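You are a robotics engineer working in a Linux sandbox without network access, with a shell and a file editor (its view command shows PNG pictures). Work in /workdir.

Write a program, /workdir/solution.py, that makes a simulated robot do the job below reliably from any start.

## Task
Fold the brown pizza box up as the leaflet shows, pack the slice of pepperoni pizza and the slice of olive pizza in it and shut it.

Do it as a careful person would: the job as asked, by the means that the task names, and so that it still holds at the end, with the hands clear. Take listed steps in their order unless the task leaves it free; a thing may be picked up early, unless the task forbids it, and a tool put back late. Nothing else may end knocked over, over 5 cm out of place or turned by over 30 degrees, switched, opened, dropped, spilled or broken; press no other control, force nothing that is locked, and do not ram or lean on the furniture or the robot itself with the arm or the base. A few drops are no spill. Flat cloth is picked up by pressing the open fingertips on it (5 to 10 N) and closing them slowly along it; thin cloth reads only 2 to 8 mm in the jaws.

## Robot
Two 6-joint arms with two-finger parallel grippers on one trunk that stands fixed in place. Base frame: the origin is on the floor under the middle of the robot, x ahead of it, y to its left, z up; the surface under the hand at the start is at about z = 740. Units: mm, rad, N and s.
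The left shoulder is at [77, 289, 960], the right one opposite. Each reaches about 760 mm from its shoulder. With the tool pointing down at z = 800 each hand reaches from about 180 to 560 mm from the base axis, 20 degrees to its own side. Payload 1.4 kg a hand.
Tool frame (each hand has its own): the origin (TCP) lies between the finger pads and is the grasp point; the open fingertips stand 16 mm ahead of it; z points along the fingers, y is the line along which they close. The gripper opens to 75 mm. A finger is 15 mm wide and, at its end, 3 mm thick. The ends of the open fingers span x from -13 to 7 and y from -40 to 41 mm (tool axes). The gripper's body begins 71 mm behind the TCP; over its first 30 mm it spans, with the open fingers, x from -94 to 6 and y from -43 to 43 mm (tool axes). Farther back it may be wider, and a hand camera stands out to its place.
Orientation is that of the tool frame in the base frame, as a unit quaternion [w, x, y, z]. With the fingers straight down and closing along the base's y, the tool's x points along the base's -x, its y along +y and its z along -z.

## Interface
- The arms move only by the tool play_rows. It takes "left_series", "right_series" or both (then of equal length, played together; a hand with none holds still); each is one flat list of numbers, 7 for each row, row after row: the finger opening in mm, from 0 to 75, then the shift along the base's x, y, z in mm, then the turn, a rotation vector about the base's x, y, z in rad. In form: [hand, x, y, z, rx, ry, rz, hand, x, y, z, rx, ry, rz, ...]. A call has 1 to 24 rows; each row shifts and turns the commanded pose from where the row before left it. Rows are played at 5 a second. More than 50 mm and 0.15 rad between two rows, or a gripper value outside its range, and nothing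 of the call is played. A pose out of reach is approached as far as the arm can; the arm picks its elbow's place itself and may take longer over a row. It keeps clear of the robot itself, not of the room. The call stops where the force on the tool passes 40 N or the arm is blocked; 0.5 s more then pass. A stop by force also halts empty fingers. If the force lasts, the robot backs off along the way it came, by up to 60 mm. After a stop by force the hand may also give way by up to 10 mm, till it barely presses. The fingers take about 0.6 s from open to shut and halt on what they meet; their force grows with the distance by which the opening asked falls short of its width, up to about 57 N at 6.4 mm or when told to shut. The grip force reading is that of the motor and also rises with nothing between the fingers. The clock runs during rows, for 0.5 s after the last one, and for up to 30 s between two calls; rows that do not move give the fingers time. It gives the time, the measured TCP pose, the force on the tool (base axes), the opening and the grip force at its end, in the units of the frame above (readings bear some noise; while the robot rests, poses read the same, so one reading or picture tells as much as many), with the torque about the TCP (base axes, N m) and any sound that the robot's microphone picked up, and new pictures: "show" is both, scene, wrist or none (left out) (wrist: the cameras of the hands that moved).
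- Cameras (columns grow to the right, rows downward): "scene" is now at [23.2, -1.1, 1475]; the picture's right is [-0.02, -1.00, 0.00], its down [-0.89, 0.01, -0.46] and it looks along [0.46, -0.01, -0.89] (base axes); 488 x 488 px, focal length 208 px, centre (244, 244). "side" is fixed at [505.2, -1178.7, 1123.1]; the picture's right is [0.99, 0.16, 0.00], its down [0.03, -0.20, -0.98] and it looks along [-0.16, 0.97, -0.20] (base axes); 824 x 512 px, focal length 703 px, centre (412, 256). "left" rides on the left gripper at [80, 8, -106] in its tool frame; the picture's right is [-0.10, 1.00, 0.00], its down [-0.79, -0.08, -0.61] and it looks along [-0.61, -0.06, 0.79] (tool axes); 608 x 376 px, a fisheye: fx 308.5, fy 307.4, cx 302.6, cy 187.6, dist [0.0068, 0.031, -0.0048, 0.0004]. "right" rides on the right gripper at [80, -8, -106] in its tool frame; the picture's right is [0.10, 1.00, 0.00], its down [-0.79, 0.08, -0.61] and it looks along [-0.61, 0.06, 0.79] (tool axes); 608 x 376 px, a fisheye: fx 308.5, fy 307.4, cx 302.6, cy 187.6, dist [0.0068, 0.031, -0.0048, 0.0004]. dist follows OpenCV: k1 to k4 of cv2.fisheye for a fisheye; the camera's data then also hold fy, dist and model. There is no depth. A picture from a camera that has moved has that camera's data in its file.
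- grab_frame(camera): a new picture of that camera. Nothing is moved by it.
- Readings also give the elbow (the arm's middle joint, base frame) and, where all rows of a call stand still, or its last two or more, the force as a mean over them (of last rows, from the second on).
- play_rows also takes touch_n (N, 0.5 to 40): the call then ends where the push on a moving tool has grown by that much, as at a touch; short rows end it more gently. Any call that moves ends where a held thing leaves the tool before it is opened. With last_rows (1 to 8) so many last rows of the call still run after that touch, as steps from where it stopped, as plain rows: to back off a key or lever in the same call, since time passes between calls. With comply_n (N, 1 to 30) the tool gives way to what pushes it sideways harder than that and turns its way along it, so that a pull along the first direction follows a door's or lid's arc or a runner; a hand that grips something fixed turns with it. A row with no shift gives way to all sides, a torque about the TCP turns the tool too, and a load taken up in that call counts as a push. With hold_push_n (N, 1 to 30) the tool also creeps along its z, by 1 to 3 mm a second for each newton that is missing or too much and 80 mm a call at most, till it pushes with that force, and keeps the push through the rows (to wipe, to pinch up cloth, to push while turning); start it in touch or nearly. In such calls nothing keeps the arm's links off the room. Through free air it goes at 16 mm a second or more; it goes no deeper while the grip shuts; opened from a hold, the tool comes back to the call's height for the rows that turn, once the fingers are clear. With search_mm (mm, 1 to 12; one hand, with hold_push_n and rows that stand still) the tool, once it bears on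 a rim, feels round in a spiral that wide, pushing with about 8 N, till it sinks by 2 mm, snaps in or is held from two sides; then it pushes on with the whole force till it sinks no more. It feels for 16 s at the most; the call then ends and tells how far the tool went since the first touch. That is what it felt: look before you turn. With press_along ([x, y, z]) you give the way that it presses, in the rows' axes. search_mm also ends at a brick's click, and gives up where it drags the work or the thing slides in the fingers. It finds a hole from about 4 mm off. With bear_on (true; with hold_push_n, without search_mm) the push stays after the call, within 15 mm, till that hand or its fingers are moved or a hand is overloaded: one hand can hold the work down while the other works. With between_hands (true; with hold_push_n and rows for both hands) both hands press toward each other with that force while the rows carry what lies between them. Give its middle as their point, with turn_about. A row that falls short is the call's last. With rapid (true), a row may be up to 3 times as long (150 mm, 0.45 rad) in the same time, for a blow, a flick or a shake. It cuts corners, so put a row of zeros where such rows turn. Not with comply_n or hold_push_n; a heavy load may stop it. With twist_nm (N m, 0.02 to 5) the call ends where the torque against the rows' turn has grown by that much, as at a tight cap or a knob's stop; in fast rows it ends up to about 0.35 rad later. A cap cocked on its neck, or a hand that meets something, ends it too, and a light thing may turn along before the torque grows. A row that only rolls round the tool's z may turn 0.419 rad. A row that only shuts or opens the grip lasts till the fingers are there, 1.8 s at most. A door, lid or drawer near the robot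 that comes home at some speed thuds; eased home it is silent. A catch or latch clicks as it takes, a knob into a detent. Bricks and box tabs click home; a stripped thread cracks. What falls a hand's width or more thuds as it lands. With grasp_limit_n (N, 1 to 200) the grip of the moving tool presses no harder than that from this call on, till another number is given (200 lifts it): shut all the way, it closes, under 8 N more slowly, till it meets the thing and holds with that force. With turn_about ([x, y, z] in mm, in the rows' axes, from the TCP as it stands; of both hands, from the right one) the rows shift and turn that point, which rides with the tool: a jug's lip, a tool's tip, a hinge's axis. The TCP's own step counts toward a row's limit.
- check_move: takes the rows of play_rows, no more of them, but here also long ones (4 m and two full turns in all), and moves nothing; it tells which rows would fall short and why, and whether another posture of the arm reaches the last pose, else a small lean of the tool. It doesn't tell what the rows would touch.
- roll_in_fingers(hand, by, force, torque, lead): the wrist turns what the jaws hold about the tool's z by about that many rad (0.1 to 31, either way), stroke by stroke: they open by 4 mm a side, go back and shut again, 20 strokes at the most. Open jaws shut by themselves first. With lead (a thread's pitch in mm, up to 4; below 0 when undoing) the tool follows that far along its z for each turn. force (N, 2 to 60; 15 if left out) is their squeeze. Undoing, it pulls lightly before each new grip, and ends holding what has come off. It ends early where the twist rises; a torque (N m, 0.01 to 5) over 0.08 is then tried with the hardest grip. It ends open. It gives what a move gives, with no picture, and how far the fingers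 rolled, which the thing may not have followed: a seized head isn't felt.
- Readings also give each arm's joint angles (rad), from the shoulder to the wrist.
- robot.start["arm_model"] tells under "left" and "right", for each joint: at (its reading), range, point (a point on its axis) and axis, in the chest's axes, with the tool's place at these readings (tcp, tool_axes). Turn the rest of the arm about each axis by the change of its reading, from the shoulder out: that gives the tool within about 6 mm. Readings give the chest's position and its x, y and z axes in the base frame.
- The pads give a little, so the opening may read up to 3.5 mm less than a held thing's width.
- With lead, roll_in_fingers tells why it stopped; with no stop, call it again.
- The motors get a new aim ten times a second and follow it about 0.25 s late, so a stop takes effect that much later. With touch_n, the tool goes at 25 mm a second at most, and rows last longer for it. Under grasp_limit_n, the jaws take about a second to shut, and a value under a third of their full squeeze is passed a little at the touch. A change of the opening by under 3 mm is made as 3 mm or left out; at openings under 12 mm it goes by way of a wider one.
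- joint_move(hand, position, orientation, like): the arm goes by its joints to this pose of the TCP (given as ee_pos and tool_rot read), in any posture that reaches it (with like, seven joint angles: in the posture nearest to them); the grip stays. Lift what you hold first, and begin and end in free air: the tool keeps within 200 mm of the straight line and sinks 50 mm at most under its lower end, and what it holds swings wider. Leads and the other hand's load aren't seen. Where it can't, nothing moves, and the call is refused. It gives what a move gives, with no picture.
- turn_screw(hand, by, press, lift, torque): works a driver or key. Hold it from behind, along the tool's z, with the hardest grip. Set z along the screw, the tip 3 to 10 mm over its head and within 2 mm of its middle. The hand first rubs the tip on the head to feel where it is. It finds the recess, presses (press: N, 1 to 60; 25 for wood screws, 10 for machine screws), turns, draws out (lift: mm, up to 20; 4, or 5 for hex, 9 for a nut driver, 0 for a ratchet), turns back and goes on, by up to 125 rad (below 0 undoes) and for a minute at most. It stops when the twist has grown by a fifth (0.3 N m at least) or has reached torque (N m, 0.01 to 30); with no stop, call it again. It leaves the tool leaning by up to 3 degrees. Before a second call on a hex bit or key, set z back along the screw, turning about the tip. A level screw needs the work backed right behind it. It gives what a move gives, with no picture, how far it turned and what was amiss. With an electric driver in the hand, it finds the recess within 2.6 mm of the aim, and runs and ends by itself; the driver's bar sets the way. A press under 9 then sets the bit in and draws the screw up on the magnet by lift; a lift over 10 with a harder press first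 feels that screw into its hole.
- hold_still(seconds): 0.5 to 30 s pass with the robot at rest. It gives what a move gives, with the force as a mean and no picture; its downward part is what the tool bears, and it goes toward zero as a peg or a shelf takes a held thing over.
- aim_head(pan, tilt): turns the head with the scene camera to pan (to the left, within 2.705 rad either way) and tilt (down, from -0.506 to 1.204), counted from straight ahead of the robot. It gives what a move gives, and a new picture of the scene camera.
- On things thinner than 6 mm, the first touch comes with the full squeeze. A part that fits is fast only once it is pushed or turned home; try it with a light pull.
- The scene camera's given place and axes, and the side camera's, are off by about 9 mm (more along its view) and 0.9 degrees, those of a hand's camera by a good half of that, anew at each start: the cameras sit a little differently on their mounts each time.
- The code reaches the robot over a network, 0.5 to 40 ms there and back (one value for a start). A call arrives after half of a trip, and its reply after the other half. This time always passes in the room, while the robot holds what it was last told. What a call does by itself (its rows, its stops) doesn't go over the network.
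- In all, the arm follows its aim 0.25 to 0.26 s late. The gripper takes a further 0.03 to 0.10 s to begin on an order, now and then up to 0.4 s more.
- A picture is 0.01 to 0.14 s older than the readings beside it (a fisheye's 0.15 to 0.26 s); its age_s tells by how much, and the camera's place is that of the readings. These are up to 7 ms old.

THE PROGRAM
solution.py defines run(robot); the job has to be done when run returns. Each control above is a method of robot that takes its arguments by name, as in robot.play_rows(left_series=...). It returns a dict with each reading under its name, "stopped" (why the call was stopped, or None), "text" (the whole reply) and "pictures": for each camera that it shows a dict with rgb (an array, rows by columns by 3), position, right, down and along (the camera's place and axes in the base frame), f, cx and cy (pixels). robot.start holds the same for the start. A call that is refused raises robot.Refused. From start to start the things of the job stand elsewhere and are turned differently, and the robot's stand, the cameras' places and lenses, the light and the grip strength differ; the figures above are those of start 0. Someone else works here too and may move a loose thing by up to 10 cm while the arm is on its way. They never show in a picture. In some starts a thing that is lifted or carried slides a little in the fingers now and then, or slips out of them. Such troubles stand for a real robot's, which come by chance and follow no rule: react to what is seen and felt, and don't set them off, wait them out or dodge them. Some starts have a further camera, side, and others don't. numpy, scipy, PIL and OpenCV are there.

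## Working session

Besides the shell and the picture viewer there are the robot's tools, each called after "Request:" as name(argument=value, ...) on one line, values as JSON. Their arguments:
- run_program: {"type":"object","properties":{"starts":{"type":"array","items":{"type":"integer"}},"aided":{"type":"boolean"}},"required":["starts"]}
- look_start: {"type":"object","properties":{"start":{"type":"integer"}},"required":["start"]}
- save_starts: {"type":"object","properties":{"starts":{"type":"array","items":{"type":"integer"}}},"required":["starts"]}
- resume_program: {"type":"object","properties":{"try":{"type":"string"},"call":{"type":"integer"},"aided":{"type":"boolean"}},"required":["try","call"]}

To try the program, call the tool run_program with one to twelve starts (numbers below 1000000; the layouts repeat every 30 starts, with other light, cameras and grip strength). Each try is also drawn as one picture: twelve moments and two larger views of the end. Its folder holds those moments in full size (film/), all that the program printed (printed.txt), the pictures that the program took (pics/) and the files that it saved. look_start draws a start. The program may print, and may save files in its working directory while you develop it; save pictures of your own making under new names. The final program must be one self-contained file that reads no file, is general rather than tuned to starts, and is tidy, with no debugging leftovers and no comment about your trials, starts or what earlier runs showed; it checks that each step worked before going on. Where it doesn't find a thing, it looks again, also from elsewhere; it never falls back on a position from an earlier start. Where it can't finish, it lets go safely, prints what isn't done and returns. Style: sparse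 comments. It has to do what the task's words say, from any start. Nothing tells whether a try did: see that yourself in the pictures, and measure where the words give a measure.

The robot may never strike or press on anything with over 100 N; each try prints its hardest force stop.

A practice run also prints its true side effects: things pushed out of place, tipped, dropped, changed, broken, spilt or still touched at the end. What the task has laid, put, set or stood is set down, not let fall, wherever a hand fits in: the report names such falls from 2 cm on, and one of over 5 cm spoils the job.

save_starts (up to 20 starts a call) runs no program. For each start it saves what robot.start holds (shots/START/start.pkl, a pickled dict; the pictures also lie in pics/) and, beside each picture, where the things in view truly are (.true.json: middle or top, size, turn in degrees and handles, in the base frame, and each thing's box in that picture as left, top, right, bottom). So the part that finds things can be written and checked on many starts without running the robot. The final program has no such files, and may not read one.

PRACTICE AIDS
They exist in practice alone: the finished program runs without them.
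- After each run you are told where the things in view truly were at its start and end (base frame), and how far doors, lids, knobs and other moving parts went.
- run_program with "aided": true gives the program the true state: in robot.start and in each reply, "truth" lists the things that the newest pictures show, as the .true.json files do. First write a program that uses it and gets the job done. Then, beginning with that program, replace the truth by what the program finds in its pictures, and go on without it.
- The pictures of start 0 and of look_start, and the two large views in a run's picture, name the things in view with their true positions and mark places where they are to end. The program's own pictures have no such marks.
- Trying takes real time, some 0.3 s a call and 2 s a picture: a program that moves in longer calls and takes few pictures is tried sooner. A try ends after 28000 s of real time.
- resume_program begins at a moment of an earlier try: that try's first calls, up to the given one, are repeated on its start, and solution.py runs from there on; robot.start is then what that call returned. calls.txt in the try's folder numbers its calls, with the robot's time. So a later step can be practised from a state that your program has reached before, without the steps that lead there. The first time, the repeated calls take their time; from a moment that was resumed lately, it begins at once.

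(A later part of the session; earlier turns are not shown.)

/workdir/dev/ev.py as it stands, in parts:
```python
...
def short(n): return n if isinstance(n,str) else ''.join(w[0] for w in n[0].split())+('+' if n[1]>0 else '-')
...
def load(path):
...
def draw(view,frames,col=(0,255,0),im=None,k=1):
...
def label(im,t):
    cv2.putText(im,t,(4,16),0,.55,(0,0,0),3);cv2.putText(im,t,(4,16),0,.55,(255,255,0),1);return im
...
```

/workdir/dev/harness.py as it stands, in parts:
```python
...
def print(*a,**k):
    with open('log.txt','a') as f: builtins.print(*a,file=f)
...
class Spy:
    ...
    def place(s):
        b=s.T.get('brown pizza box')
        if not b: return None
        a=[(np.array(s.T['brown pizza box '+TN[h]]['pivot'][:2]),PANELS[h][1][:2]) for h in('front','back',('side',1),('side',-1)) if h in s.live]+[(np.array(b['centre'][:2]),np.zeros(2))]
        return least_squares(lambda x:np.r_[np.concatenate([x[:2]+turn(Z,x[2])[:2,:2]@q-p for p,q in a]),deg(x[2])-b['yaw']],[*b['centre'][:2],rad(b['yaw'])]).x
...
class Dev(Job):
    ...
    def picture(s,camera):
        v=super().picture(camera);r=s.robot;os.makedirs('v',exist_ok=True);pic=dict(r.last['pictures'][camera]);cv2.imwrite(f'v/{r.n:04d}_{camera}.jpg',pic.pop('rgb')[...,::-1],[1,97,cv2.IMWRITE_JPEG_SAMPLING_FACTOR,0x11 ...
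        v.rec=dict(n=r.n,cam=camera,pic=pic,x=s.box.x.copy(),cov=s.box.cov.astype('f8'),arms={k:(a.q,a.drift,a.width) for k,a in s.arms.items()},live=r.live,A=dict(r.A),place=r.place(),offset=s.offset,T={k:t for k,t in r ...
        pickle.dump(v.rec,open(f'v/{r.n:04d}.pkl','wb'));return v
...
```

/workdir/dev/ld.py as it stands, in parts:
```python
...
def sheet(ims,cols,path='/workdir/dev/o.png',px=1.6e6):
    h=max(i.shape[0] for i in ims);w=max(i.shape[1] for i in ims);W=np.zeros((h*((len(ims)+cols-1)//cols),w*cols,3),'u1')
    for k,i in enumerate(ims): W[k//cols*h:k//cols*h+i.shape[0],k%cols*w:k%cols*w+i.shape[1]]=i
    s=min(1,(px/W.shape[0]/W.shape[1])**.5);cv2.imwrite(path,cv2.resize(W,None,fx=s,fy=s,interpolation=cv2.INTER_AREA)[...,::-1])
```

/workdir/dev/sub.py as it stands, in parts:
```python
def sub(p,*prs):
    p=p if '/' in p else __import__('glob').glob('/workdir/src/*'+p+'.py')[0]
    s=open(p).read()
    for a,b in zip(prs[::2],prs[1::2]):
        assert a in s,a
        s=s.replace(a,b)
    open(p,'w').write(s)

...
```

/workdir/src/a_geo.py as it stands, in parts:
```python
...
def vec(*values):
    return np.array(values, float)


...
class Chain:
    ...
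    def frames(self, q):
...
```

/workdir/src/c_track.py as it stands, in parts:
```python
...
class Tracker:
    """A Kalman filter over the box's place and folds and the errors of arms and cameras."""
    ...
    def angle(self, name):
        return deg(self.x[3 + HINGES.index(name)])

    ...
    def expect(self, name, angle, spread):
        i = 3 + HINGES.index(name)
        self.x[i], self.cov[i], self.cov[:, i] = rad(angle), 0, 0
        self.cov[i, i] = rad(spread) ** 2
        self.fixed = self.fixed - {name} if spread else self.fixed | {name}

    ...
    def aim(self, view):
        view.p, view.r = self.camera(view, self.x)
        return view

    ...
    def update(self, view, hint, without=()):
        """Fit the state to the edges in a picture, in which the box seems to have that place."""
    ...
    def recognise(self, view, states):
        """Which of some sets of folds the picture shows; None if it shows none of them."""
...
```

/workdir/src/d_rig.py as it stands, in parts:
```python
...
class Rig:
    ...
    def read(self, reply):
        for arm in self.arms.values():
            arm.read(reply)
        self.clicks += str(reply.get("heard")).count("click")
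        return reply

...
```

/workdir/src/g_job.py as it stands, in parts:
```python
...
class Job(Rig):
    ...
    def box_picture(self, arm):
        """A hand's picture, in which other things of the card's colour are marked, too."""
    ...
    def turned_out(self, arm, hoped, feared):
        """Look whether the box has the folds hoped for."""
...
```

```bash
cd /workdir && cat dev/harness.py dev/dry.py dev/ev.py dev/mk.sh dev/sum.sh dev/lg.sh dev/t1.py dev/sub.py dev/ld.py
```

```text
import pickle,time,os,builtins,traceback
np.set_printoptions(precision=1,suppress=True,linewidth=200)
def print(*a,**k):
    with open('log.txt','a') as f: builtins.print(*a,file=f)
TN={'front':'front wall','top':'wall top','inner':'inner wall','back':'back wall','lid':'lid','flap':'lid flap'}
for _s,_n in((1,'right'),(-1,'left')):
    TN.update({('side',_s):_n+' side',('front ear',_s):_n+' front ear',('back ear',_s):_n+' back ear',('wing',_s):_n+' lid wing'})
def short(n): return n if isinstance(n,str) else ''.join(w[0] for w in n[0].split())+('+' if n[1]>0 else '-')
class Abort(Exception): pass
class Spy:
    KNOWN=('stopped','text','clock','truth','pictures','taken','chest','head pan','left_','right_','left joints allow','right joints allow','stops so far')
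    def __init__(s,robot,n=0):
        s.r=robot;s.start=robot.start;s.Refused=robot.Refused;s.n=n;s.A={};s.job=None;s.note(robot.start)
    def note(s,r):
        s.clock=r.get('clock',0);s.last=r;s.T={t['name']:t for t in r.get('truth',[])}
        s.live={h:s.T['brown pizza box '+TN[h]]['now'] for h in HINGES if 'brown pizza box '+TN[h] in s.T}
        ch={h:v for h,v in s.live.items() if abs(v-s.A.get(h,0))>1.5};s.A.update(ch);return ch
    def place(s):
        b=s.T.get('brown pizza box')
        if not b: return None
        a=[(np.array(s.T['brown pizza box '+TN[h]]['pivot'][:2]),PANELS[h][1][:2]) for h in('front','back',('side',1),('side',-1)) if h in s.live]+[(np.array(b['centre'][:2]),np.zeros(2))]
        return least_squares(lambda x:np.r_[np.concatenate([x[:2]+turn(Z,x[2])[:2,:2]@q-p for p,q in a]),deg(x[2])-b['yaw']],[*b['centre'][:2],rad(b['yaw'])]).x
    def __getattr__(s,name):
        f=getattr(s.r,name)
        def g(**kw):
            try: r=f(**kw)
            except s.Refused as e:
                print('! refused',name,e);raise
            s.n+=1;ch=s.note(r)
            if r.get('stopped'): print(f'! {s.n}',r['stopped'][:110])
            for k in r:
                if not k.startswith(s.KNOWN): print(f'! {s.n}',k,str(r[k])[:120])
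            if name=='play_rows' and s.job:
                st=[x for x in traceback.extract_stack()[:-2] if x.name not in('settle','visit','look','glance','viewpoint','insist')][-1];b=s.T.get('brown pizza box',{});B=turn(Z,s.job.box.x[2]);o=''
                for a in s.job.arms.values():
                    a.read(r)
                    if a.side+'_series' in kw: o+=f" {a.side[0]}{np.round((a.pose()[0]-vec(*s.job.box.x[:2],741.4))@B)} lag{a.lag()@B} w{a.width} g{r.get(a.side+'_grip_force')} F{np.round(a.force@B)}"
                print(f'    {s.n} {st.name}:{st.lineno}{re.sub(r"  +"," ",o)} |',' '.join(f'{short(h)}={v:.0f}' for h,v in ch.items()),*map(int,b.get('centre',[])),b.get('yaw'),b.get('tilt'))
            if STRICT and ('held thing' not in (r.get('stopped') or 'held thing') or any('out of reach' in k for k in r)): raise Abort('stop')
            return r
        return g
class Dev(Job):
    offset=None
    def picture(s,camera):
        v=super().picture(camera);r=s.robot;os.makedirs('v',exist_ok=True);pic=dict(r.last['pictures'][camera]);cv2.imwrite(f'v/{r.n:04d}_{camera}.jpg',pic.pop('rgb')[...,::-1],[1,97,cv2.IMWRITE_JPEG_SAMPLING_FACTOR,0x111111])
        v.rec=dict(n=r.n,cam=camera,pic=pic,x=s.box.x.copy(),cov=s.box.cov.astype('f8'),arms={k:(a.q,a.drift,a.width) for k,a in s.arms.items()},live=r.live,A=dict(r.A),place=r.place(),offset=s.offset,T={k:t for k,t in r.T.items() if 'pizza box ' not in k or 'leaflet' in k},by=[x.name for x in traceback.extract_stack()[-6:-1] if x.name!='glance'],hinges=None)
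        pickle.dump(v.rec,open(f'v/{r.n:04d}.pkl','wb'));return v
    def track(s,view,hinges=(),held=False):
        view.rec.update(hinges=hinges,held=held,fixed=set(s.box.fixed));pickle.dump(view.rec,open(f'v/{view.rec["n"]:04d}.pkl','wb'))
        w=s.box.locate(view,hinges,held);ok=w>0.3;r=s.robot;o=f'  L{r.n} {view.name[0]} {"ok" if ok else "NO"}{w:.2f}';t=r.place();bad=False
        if t is not None and s.offset is not None:
            e=(s.box.place-t-s.offset)*vec(1,1,57.3);o+=f' e{e}'
            if np.abs(e*vec(1,1,2)).max()>7:
                bad=True
                if RESCUE: s.box.adopt(np.r_[t+s.offset,s.box.folds,view.rec['x'][17:]],s.box.cov)
        for h,v in r.live.items():
            d=s.box.angle(h)-v
            if h in hinges or abs(d)>4: o+=f' {short(h)}={v:.0f}{d:+.0f}'
            if abs(d)>4:
                bad|=abs(d)>9
                if RESCUE: s.box.expect(h,v,1.5)
        print(o,'BAD' if bad else '');return ok or RESCUE
    def true_slice(s,kind):
        t=s.robot.T.get(f'slice of {kind} pizza')
        if t is None or s.offset is None: return None
        p=vec(*t['centre'][:2],0)-vec(*s.origin[:2],0);return vec(*(turn(Z,s.offset[2])@p)[:2]+s.origin[:2]+s.offset[:2],rad(t['yaw'])+s.offset[2])
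    def survey(s):
        ok=super().survey();print('  survey',ok);r=s.robot;t=r.place()
        if t is not None: s.origin=t;s.offset=s.box.place-t;print('  offset',s.offset*vec(1,1,57.3))
        print('  box',s.box.place*vec(1,1,57.3),'board',s.board*vec(1,1,57.3),'leaflet',s.things['leaflet'][0],'edge',s.edge[0][0].round(),s.edge[1]);return ok
    def prepare(s,*a,**k):
        t=time.process_time();o=super().prepare(*a,**k);n=len(o)//2
        print('  plan',s.box.place*vec(1,1,57.3),*[f'{x.side[0]}:{type(w).__name__}'+','.join(f'{k[:3]}{np.round(v)}' for k,v in vars(w).items() if k in('offset','flip','pitch','along','lean','heading','twist','grip','berth','cost')) for x,w in zip(o[:n],o[n:])],f'{time.process_time()-t:.0f}s');return o
    def carry(s,arm,way,path):
        print('  carry',arm.side[0],getattr(way,'wall','drag'),path[0]*vec(1,1,57.3),path[-1]*vec(1,1,57.3));super().carry(arm,way,path)
    def report(s,what,e):
        print('!',s.robot.n,'FAILED',str(e)[:50],*[f'{x.name}:{x.lineno}' for x in traceback.extract_tb(e.__traceback__)][1:])
        if STRICT: raise Abort('failed')
    def check_surroundings(s,views):
        old=s.board,s.leaflet;super().check_surroundings(views)
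        for n,a,b in zip(('board','leaflet'),old,(s.board,s.leaflet)):
            if a is not None and a is not b: print('!',s.robot.n,'MOVED',n,a,b)
def flat(o): return {k:v for k,v in vars(o).items() if k not in('robot','arms','left','right','box','chain','planner')}
def run(robot):
    spy=Spy(robot);first=0;key=tuple(robot.start['left_joint angles'])+tuple(robot.start['right_joint angles'])+(robot.start['clock'],)
    if robot.start['clock']>1:
        import glob
        C=[pickle.load(open(f,'rb')) for f in glob.glob('/workdir/runs/*/ck*.key')];_,run_,k=min((np.abs(np.array(c[0])-key).sum(),c[1],c[2]) for c in C)
        f=[f for f in glob.glob('/workdir/runs/*/ck*.key') if pickle.load(open(f,'rb'))[1:]==(run_,k)][0]
        spy.n,first,spy.start,spy.A,D=pickle.load(open(f[:-3]+'pkl','rb'));job=Dev(spy);print('RESUMED',f)
        for o,d in zip((job,job.left,job.right,job.box),D): vars(o).update(d)
    else: job=Dev(spy)
    real=find_slice
    def spied(view,kind,floor,*a):
        p,m=real(view,kind,floor,*a);t=job.true_slice(kind);e=None if t is None else vec(*(p-t)[:2],deg(wrap(p[2]-t[2])));print(f'  S{spy.n}',kind,p*vec(1,1,57.3),f'{m:.2f}',e)
        return (t,1) if RESCUE and t is not None and np.abs(e).max()>14 else (p,m)
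    globals()['find_slice']=spied
    spy.job=job;uid=time.time()
    try:
        for i,step in enumerate(job.steps()):
            if i<first: continue
            if i>=LAST: break
            if i>first:
                job.left.wait(1);job.play();r=spy.last
                pickle.dump((tuple(r['left_joint angles'])+tuple(r['right_joint angles'])+(r['clock'],),uid,i),open(f'ck{i}.key','wb'))
                pickle.dump((spy.n,i,dict(spy.start,pictures={k:dict(p,rgb=p['rgb'][:2,:2]) for k,p in spy.start['pictures'].items()}),spy.A,[flat(o) for o in(job,job.left,job.right,job.box)]),open(f'ck{i}.pkl','wb'))
            print(f'STEP {i} call {spy.n} {spy.clock:.0f}s cpu{time.process_time():.0f}',step[0]);job.achieve(*step)
        job.finish()
        print('END done',spy.n,spy.clock)
    except Exception as e:
        print('END',spy.n,repr(e),[f'{x.name}:{x.lineno}' for x in traceback.extract_tb(e.__traceback__)][1:])
        if not STRICT: job.finish()
    spy.grab_frame(camera='scene');print('FINAL',' '.join(f'{short(h)}={v:.0f}' for h,v in {**spy.A,**spy.live}.items()))
"""Kinematic dry run: vision replaced by expectations."""
import sys,os,pickle;sys.path.insert(0,'/workdir');os.makedirs('/tmp/dry',exist_ok=True);os.chdir('/tmp/dry');open('log.txt','w')
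import solution as S,numpy as np,traceback,time
W=pickle.load(open('/workdir/dev/worlds2.pkl','rb'))
class Mock:
    class Refused(Exception): pass
    n=rows=0
    def reply(s,cam=None):
        r={'stopped':None,'text':'','clock':1.0,'pictures':{},'heard':'click'};s.n+=1
        for n,a in s.job.arms.items(): r.update({n+'_joint angles':np.insert(a.q_plan,2,0),n+'_width':max(a.opening,s.w),n+'_force':[0,0,0],n+'_grip_force':0})
        if cam: r['pictures'][cam]=s.start['pictures'][cam]
        return r
    def play_rows(s,**k): s.rows+=max(len(v)//7 for n,v in k.items() if 'series' in n);return s.reply()
    def grab_frame(s,camera): return s.reply(camera)
for k in map(int,sys.argv[1:]):
    w=W[k];m=Mock();m.w=2;m.start=pickle.load(open(f'/workdir/shots/{k}/start.pkl','rb'));j=m.job=S.Job(m);t0=time.time()
    S.Tracker.update=S.Tracker.calibrate=S.Tracker.see_fingertips=S.Job.track=lambda *a,**k:1
    S.find_box=lambda *a:(w['box'].copy(),1);S.find_board=lambda *a:(w['board'],1);S.find_leaflet=lambda *a:(w['leaflet'],1);S.find_table_edge=lambda *a:w['edges'][0]
    S.find_slice=lambda v,kind,*a:(w['slices'][S.KINDS.index(kind)].copy(),1)
    def rk(kind,rake=j.rake):
        ok=rake(kind);p=w['slices'][S.KINDS.index(kind)];nc.append('rake' if ok else 'norake')
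        if ok: p[:2]=w['board'][:2]-30*S.unit(p[:2]-(60,-300))-(S.turn(S.Z,p[2])@(12*S.Y))[:2]
        return ok
    def ly(arm,way,place,lay=j.lay):
        i=int(np.argmin([S.apart(p,arm.load[1]) for p in w['slices']]));lay(arm,way,place);w['slices'][i]=place
    j.rake,j.lay=rk,ly;w['slices']=list(w['slices'])
    car=j.carry;nc=[];j.carry=lambda *a:(nc.append(i),car(*a))
    def lg(*a): raise
    j.report=lg
    try:
        for i,st in enumerate(j.steps()): m.w=43 if 'pack' in st[0] else 1;j.achieve(*st)
        print(k,'ok',m.n,m.rows,nc,round(time.time()-t0),flush=True)
    except S.Failed as e: print(k,'step',i,e,[f'{x.name}:{x.lineno}' for x in traceback.extract_tb(e.__traceback__)][-5:],flush=True)
"""Offline access to recorded pictures."""
import os;os.environ['OMP_NUM_THREADS']=os.environ['OPENBLAS_NUM_THREADS']='1'
exec(open('/workdir/dev/ld.py').read())
cv2.setNumThreads(1)
def short(n): return n if isinstance(n,str) else ''.join(w[0] for w in n[0].split())+('+' if n[1]>0 else '-')
class Fake:
    class Refused(Exception): pass
    def grab_frame(s,camera): return {'pictures':{camera:s.pic}}
_J={}
def job_of(run):
    if run not in _J:
        f=Fake();f.start=pickle.load(open(sorted(glob.glob(run+'/ck*.pkl') or glob.glob('/workdir/runs/*'+run[run.rindex('_'):]+'/ck*.pkl'))[0],'rb'))[2];_J[run]=Job(f)
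    return _J[run]
def load(path):
    if not path.endswith('pkl'):
        a,b,c=path.split(':');path=f'/workdir/runs/{int(a):03d}_start{b}/v/{int(c):04d}.pkl'
    rec=pickle.load(open(path,'rb'));job=job_of(path[:path.index('/v/')])
    rec['id']=':'.join(str(int(v)) for v in re.findall(r'(\d+)_start(\d+)/v/(\d+)',path)[0])
    job.robot.pic=dict(rec['pic'],rgb=cv2.imread(path[:-4]+'_'+rec['cam']+'.jpg')[...,::-1].copy())
    job.box.adopt(rec['x'].copy(),rec['cov'].copy())
    for k,(q,d,w) in rec['arms'].items(): a=job.arms[k];a.q=a.q_plan=q;a.drift=d;a.width=w
    return job,job.picture(rec['cam']),rec
def draw(view,frames,col=(0,255,0),im=None,k=1):
    im=cv2.resize(view.rgb,None,fx=k,fy=k,interpolation=cv2.INTER_CUBIC) if im is None else im
    for j,(name,(p,r)) in enumerate(frames.items()):
        o=p+PANELS[name][3]@r.T
        for a,b in zip(o,np.roll(o,-1,0)):
            P=a+(b-a)*np.linspace(0,1,int(norm(b-a)/3)+2)[:,None];h=cast(frames,view.p,unit(P-view.p));h[:,j]=np.inf
            for u in view.pixel(P[h.min(1)>norm(P-view.p,axis=1)-2]):
                if view.inside(u,0): u=((u+.5)*k).astype(int);im[u[1]:u[1]+2,u[0]:u[0]+2]=col
    return im
def label(im,t):
    cv2.putText(im,t,(4,16),0,.55,(0,0,0),3);cv2.putText(im,t,(4,16),0,.55,(255,255,0),1);return im
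def paths(pat='06[1-4]*'): return sorted(glob.glob(f'/workdir/runs/{pat}/v/*.pkl'))
def ck(run,i):
    n,first,start,A,D=pickle.load(open(f'/workdir/runs/{run}/ck{i}.pkl','rb'));f=Fake();f.start=start;job=Job(f)
    for o,d in zip((job,job.left,job.right,job.box),D): vars(o).update(d)
    return job
def relook(i,k=1):
    job,v,rec=load(i);job.box.fixed=rec.get('fixed',set());f0=job.box.frames();im=draw(v,f0,(0,128,255),k=k)
    w=job.box.locate(v,rec['hinges'] or (),rec.get('held',False));x=job.box.x
    e=' '.join(f'{short(h)}={a:.0f}{job.box.angle(h)-a:+.0f}' for h,a in rec['live'].items() if abs(job.box.angle(h)-a)>4)
    print(i,f'{w:.2f}',None if rec['place'] is None else np.round((job.box.place-rec['place']-rec['offset'])*vec(1,1,57.3),1),e)
    return label(draw(v,job.box.frames(),im=im,k=k) if w>.3 else im,i)
#!/bin/bash
# usage: mk.sh 'STRICT=1;RESCUE=1;LAST=99'
cd /workdir; { echo "import os;os.environ['OPENBLAS_NUM_THREADS']='1'"; for f in src/[a-y]_*.py dev/harness.py; do cat $f; echo; echo; done; echo "STRICT=1;RESCUE=1;LAST=99;$1"; } > solution.py; python3 -c "import solution"
#!/bin/bash
for r in /workdir/runs/$1*; do echo "== $(basename $r) $(grep '^STEP' $r/log.txt | awk '{printf "%s:%s ", $2, $4}')"; grep '^!\|^END\|^FINAL' $r/log.txt | sed 's/<run_path>.//; s/(the readings are.*\[/[/; s/(the readings are.*//; s/; the commanded pose.*//; s/the force on the tool passed its limit/F/; s/stopped in row/row/; s/.achieve:[0-9]*., //' | grep -v "FAILED Failed: row" | cut -c1-${2:-130} | awk -v n=${3:-12} '{a[NR]=$0} END{for(i=1;i<=NR;i++) if(i<=n-2||i>NR-2) print a[i]}'; done
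#!/bin/bash
# lg.sh run-glob from to
awk -v a=$2 -v b=$3 '{n=$1; if($1=="!")n=$2; if($1 ~ /^L[0-9]/)n=substr($1,2); if(n+0>=a && n+0<=b) print}' /workdir/runs/$1/log.txt | sed 's/^ *//; s/\. / /g; s/\.\]/]/g; s/\[ /[/g' | cut -c1-${4:-170}
exec(open('/workdir/dev/ev.py').read())
from multiprocessing import Pool
def one(n):
    s,T=shot(n);f=Fake();f.start=s;j=Job(f);f.pic=s['pictures']['scene'];v=j.picture('scene');b=T['brown pizza box'];p=vec(*b['centre'][:2],rad(b['yaw']))
    j.box.x[:3]=p;j.box.cov[:3,:3]*=1e-2;j.box.update(v,find_box(v,j.box.folds)[0]);v=j.picture('scene')
    return find_table_edge(v,p)
with Pool(2) as pool: E=pool.map(one,range(50))
print('; '.join(f'{n}: '+' '.join(f'{e[0][0]:.0f}/{deg(e[1][1]):.1f}' for e in E[n::30]) for n in range(30)))
W=pickle.load(open('/workdir/dev/worlds2.pkl','rb'))
for n in range(30): W[n]['edges']=[max(E[n::30],key=lambda e:e[0][0])]
for n in (0,): W[n]['leaflet']=ck('066_start0',1).leaflet
s,T=shot(42);f=Fake();f.start=s;j=Job(f);f.pic=s['pictures']['scene'];W[12]['leaflet']=find_leaflet([j.picture('scene')])[0]
pickle.dump(W,open('/workdir/dev/worlds2.pkl','wb'))
def sub(p,*prs):
    p=p if '/' in p else __import__('glob').glob('/workdir/src/*'+p+'.py')[0]
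    s=open(p).read()
    for a,b in zip(prs[::2],prs[1::2]):
        assert a in s,a
        s=s.replace(a,b)
    open(p,'w').write(s)

def between(p,a,b,new):
    p=__import__('glob').glob('/workdir/src/*'+p+'.py')[0];s=open(p).read();i=s.index(a);j=s.index(b,i);open(p,'w').write(s[:i]+new+s[j:])
import json,glob,pickle,sys,time
for f in sorted(glob.glob('/workdir/src/[a-y]_*.py')): exec(open(f).read())
np.set_printoptions(precision=1,suppress=True,linewidth=200)
def shot(s):
    T={}
    for f in glob.glob(f'/workdir/shots/{s}/pics/*.true.json'):
        for t in json.load(open(f))['things']: T[t['name']]=t
    return pickle.load(open(f'/workdir/shots/{s}/start.pkl','rb')),T
def sheet(ims,cols,path='/workdir/dev/o.png',px=1.6e6):
    h=max(i.shape[0] for i in ims);w=max(i.shape[1] for i in ims);W=np.zeros((h*((len(ims)+cols-1)//cols),w*cols,3),'u1')
    for k,i in enumerate(ims): W[k//cols*h:k//cols*h+i.shape[0],k%cols*w:k%cols*w+i.shape[1]]=i
    s=min(1,(px/W.shape[0]/W.shape[1])**.5);cv2.imwrite(path,cv2.resize(W,None,fx=s,fy=s,interpolation=cv2.INTER_AREA)[...,::-1])
```

```bash
cd /workdir && export OMP_NUM_THREADS=1 && python3 - <<'E'
exec(open('dev/sub.py').read())
sub('dev/harness.py',
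"    def true_slice(s,kind):",
"""    def turned_out(s,arm,hoped,feared):
        real=s.box.recognise;r=s.robot
        def spied(view,states):
            view.rec.update(states=states,fixed=set(s.box.fixed));pickle.dump(view.rec,open(f'v/{view.rec["n"]:04d}.pkl','wb'))
            st=real(view,states);t=r.place()
            print(f'  L{r.n} recognise',None if st is None else st is hoped,'' if t is None or s.offset is None else (s.box.place-t-s.offset)*vec(1,1,57.3),*[f'{short(h)}={s.box.angle(h):.0f}/{r.A.get(h,0):.0f}' for h in hoped]);return st
        s.box.recognise=spied
        try: return super().turned_out(arm,hoped,feared)
        finally: del s.box.recognise
    def true_slice(s,kind):""",
"offset=s.offset,T=","offset=s.offset,board=s.board,T=")
sub('dev/dry.py',
"    S.find_box=lambda",
"    S.Tracker.recognise=lambda t,v,st:([t.expect(h,*a) for h,a in st[0].items()],st[0])[1]\n    S.find_box=lambda")
sub('dev/ev.py',
"    return job,job.picture(rec['cam']),rec",
"""    job.board=rec.get('board')
    if job.board is None:
        run=path[:path.index('/v/')];job.board=pickle.load(open(sorted(glob.glob(run+'/ck*.pkl') or glob.glob('/workdir/runs/*'+run[run.rindex('_'):]+'/ck*.pkl'))[0],'rb'))[4][0]['board']
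    job.box.fixed=rec.get('fixed',set())
    return job,job.picture('scene') if rec['cam']=='scene' else job.box_picture(job.arms[rec['cam']]),rec""")
E
python3 dev/t1.py; cat > /tmp/r.py <<'E'
exec(open('/workdir/dev/ev.py').read())
ims=[]
for i,st in (('66:2:942',(SHUT,OPEN)),('66:27:336',(ROLLED,UNROLLED)),('66:27:340',(ROLLED,UNROLLED)),('66:8:732',(SHUT,OPEN)),('66:26:662',(SHUT,OPEN))):
    job,v,rec=load(i);t=time.time()
    s=job.box.recognise(v,st);job.box.aim(v)
    print(i,None if s is None else s is st[0],f'{time.time()-t:.1f}s',*[f'{short(h)}={job.box.angle(h):.0f}/{rec["A"].get(h,0):.0f}' for h in st[0]],(job.box.place-rec['place']-rec['offset'])*vec(1,1,57.3))
    ims.append(label(draw(v,job.box.frames()),i))
sheet(ims,3)
E
rm -f dev/o.png; python3 /tmp/r.py
```

```text
0: 192/0.0 171/0.0; 1: 244/0.5 242/0.0; 2: 288/-0.2 293/0.2; 3: 190/0.0 194/-0.2; 4: 194/-0.5 194/-0.2; 5: 242/0.0 244/-0.2; 6: 241/-0.5 247/0.5; 7: 193/0.2 192/0.0; 8: 174/0.2 170/0.0; 9: 194/0.0 194/0.0; 10: 243/-0.2 241/-0.5; 11: 188/0.0 170/0.0; 12: 194/0.0 176/0.0; 13: 242/0.2 240/0.5; 14: 192/0.2 192/0.2; 15: 191/-0.2 192/0.0; 16: 244/0.2 244/0.2; 17: 193/0.0 188/0.0; 18: 293/-0.2 293/-0.2; 19: 291/0.5 294/0.0; 20: 194/-0.5; 21: 244/0.2; 22: 190/-0.7; 23: 188/0.0; 24: 190/-0.7; 25: 194/0.0; 26: 180/0.0; 27: 243/-0.2; 28: 244/0.5; 29: 190/0.0
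66:2:942 True 0.7s back=88/88 lid=93/95 flap=85/85 w+=93/100 w-=93/95 [-8.2  1.5 -0.1]
66:27:336 False 0.4s front=51/52 top=46/39 inner=60/65 s+=75/76 s-=75/75 fe+=90/90 fe-=84/84 [-1.1  0.   0.2]
66:27:340 False 0.5s front=51/52 top=44/39 inner=63/65 s+=78/76 s-=74/75 fe+=88/90 fe-=84/84 [-1.8  1.1  0.3]
66:8:732 True 0.7s back=91/89 lid=89/94 flap=85/86 w+=93/94 w-=93/94 [ 3.6 -4.  -0.5]
66:26:662 True 0.7s back=89/88 lid=90/94 flap=85/85 w+=93/94 w-=93/92 [-0.4  0.7 -0.4]
```

```bash
cd /workdir && export OMP_NUM_THREADS=1 && dev/mk.sh 'STRICT=0;RESCUE=0' && (timeout 560 python3 dev/dry.py 0 16 27 2 3 6 19 21 15 > /tmp/d1.txt 2>&1 & timeout 560 python3 dev/dry.py 1 4 5 7 9 10 11 12 13 > /tmp/d2.txt 2>&1; wait); cat /tmp/d1.txt /tmp/d2.txt
```

```text
0 ok 502 4195 [1, 3, 4, 6, 7, 10] 62
16 ok 542 4350 [2, 3, 4, 6, 11, 'rake', 14] 55
27 ok 489 4060 [1, 3, 4, 6, 'rake'] 54
2 ok 514 4284 [1, 3, 4, 5, 6, 11, 'rake'] 54
3 ok 522 4285 [1, 2, 3, 6, 7, 10, 11, 13] 59
6 ok 533 4346 [1, 2, 3, 4, 6, 7, 10, 11, 13] 65
19 ok 515 4248 [1, 2, 3, 4, 6, 7, 11, 13] 64
21 ok 533 4392 [1, 2, 4, 5, 7, 10, 11, 13, 14] 49
15 ok 501 4209 [1, 2, 4, 6, 7, 13] 70
1 ok 529 4304 [2, 3, 6, 7, 11, 14] 48
4 ok 509 4318 [2, 3, 5, 6, 7, 13] 65
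5 ok 485 4023 [1, 2, 3, 4, 7] 57
7 ok 493 4122 [1, 2, 4, 5, 6] 51
9 ok 554 4580 [1, 2, 3, 4, 5, 6, 7, 14, 14, 15] 68
10 ok 504 4265 [1, 4, 5, 6, 7, 10] 54
11 ok 539 4397 [2, 3, 4, 6, 7, 10, 11, 13, 14] 80
12 ok 564 4568 [1, 1, 2, 3, 6, 7, 11, 13, 14, 14] 57
13 ok 507 4177 [3, 4, 6, 7, 11, 14] 42
```

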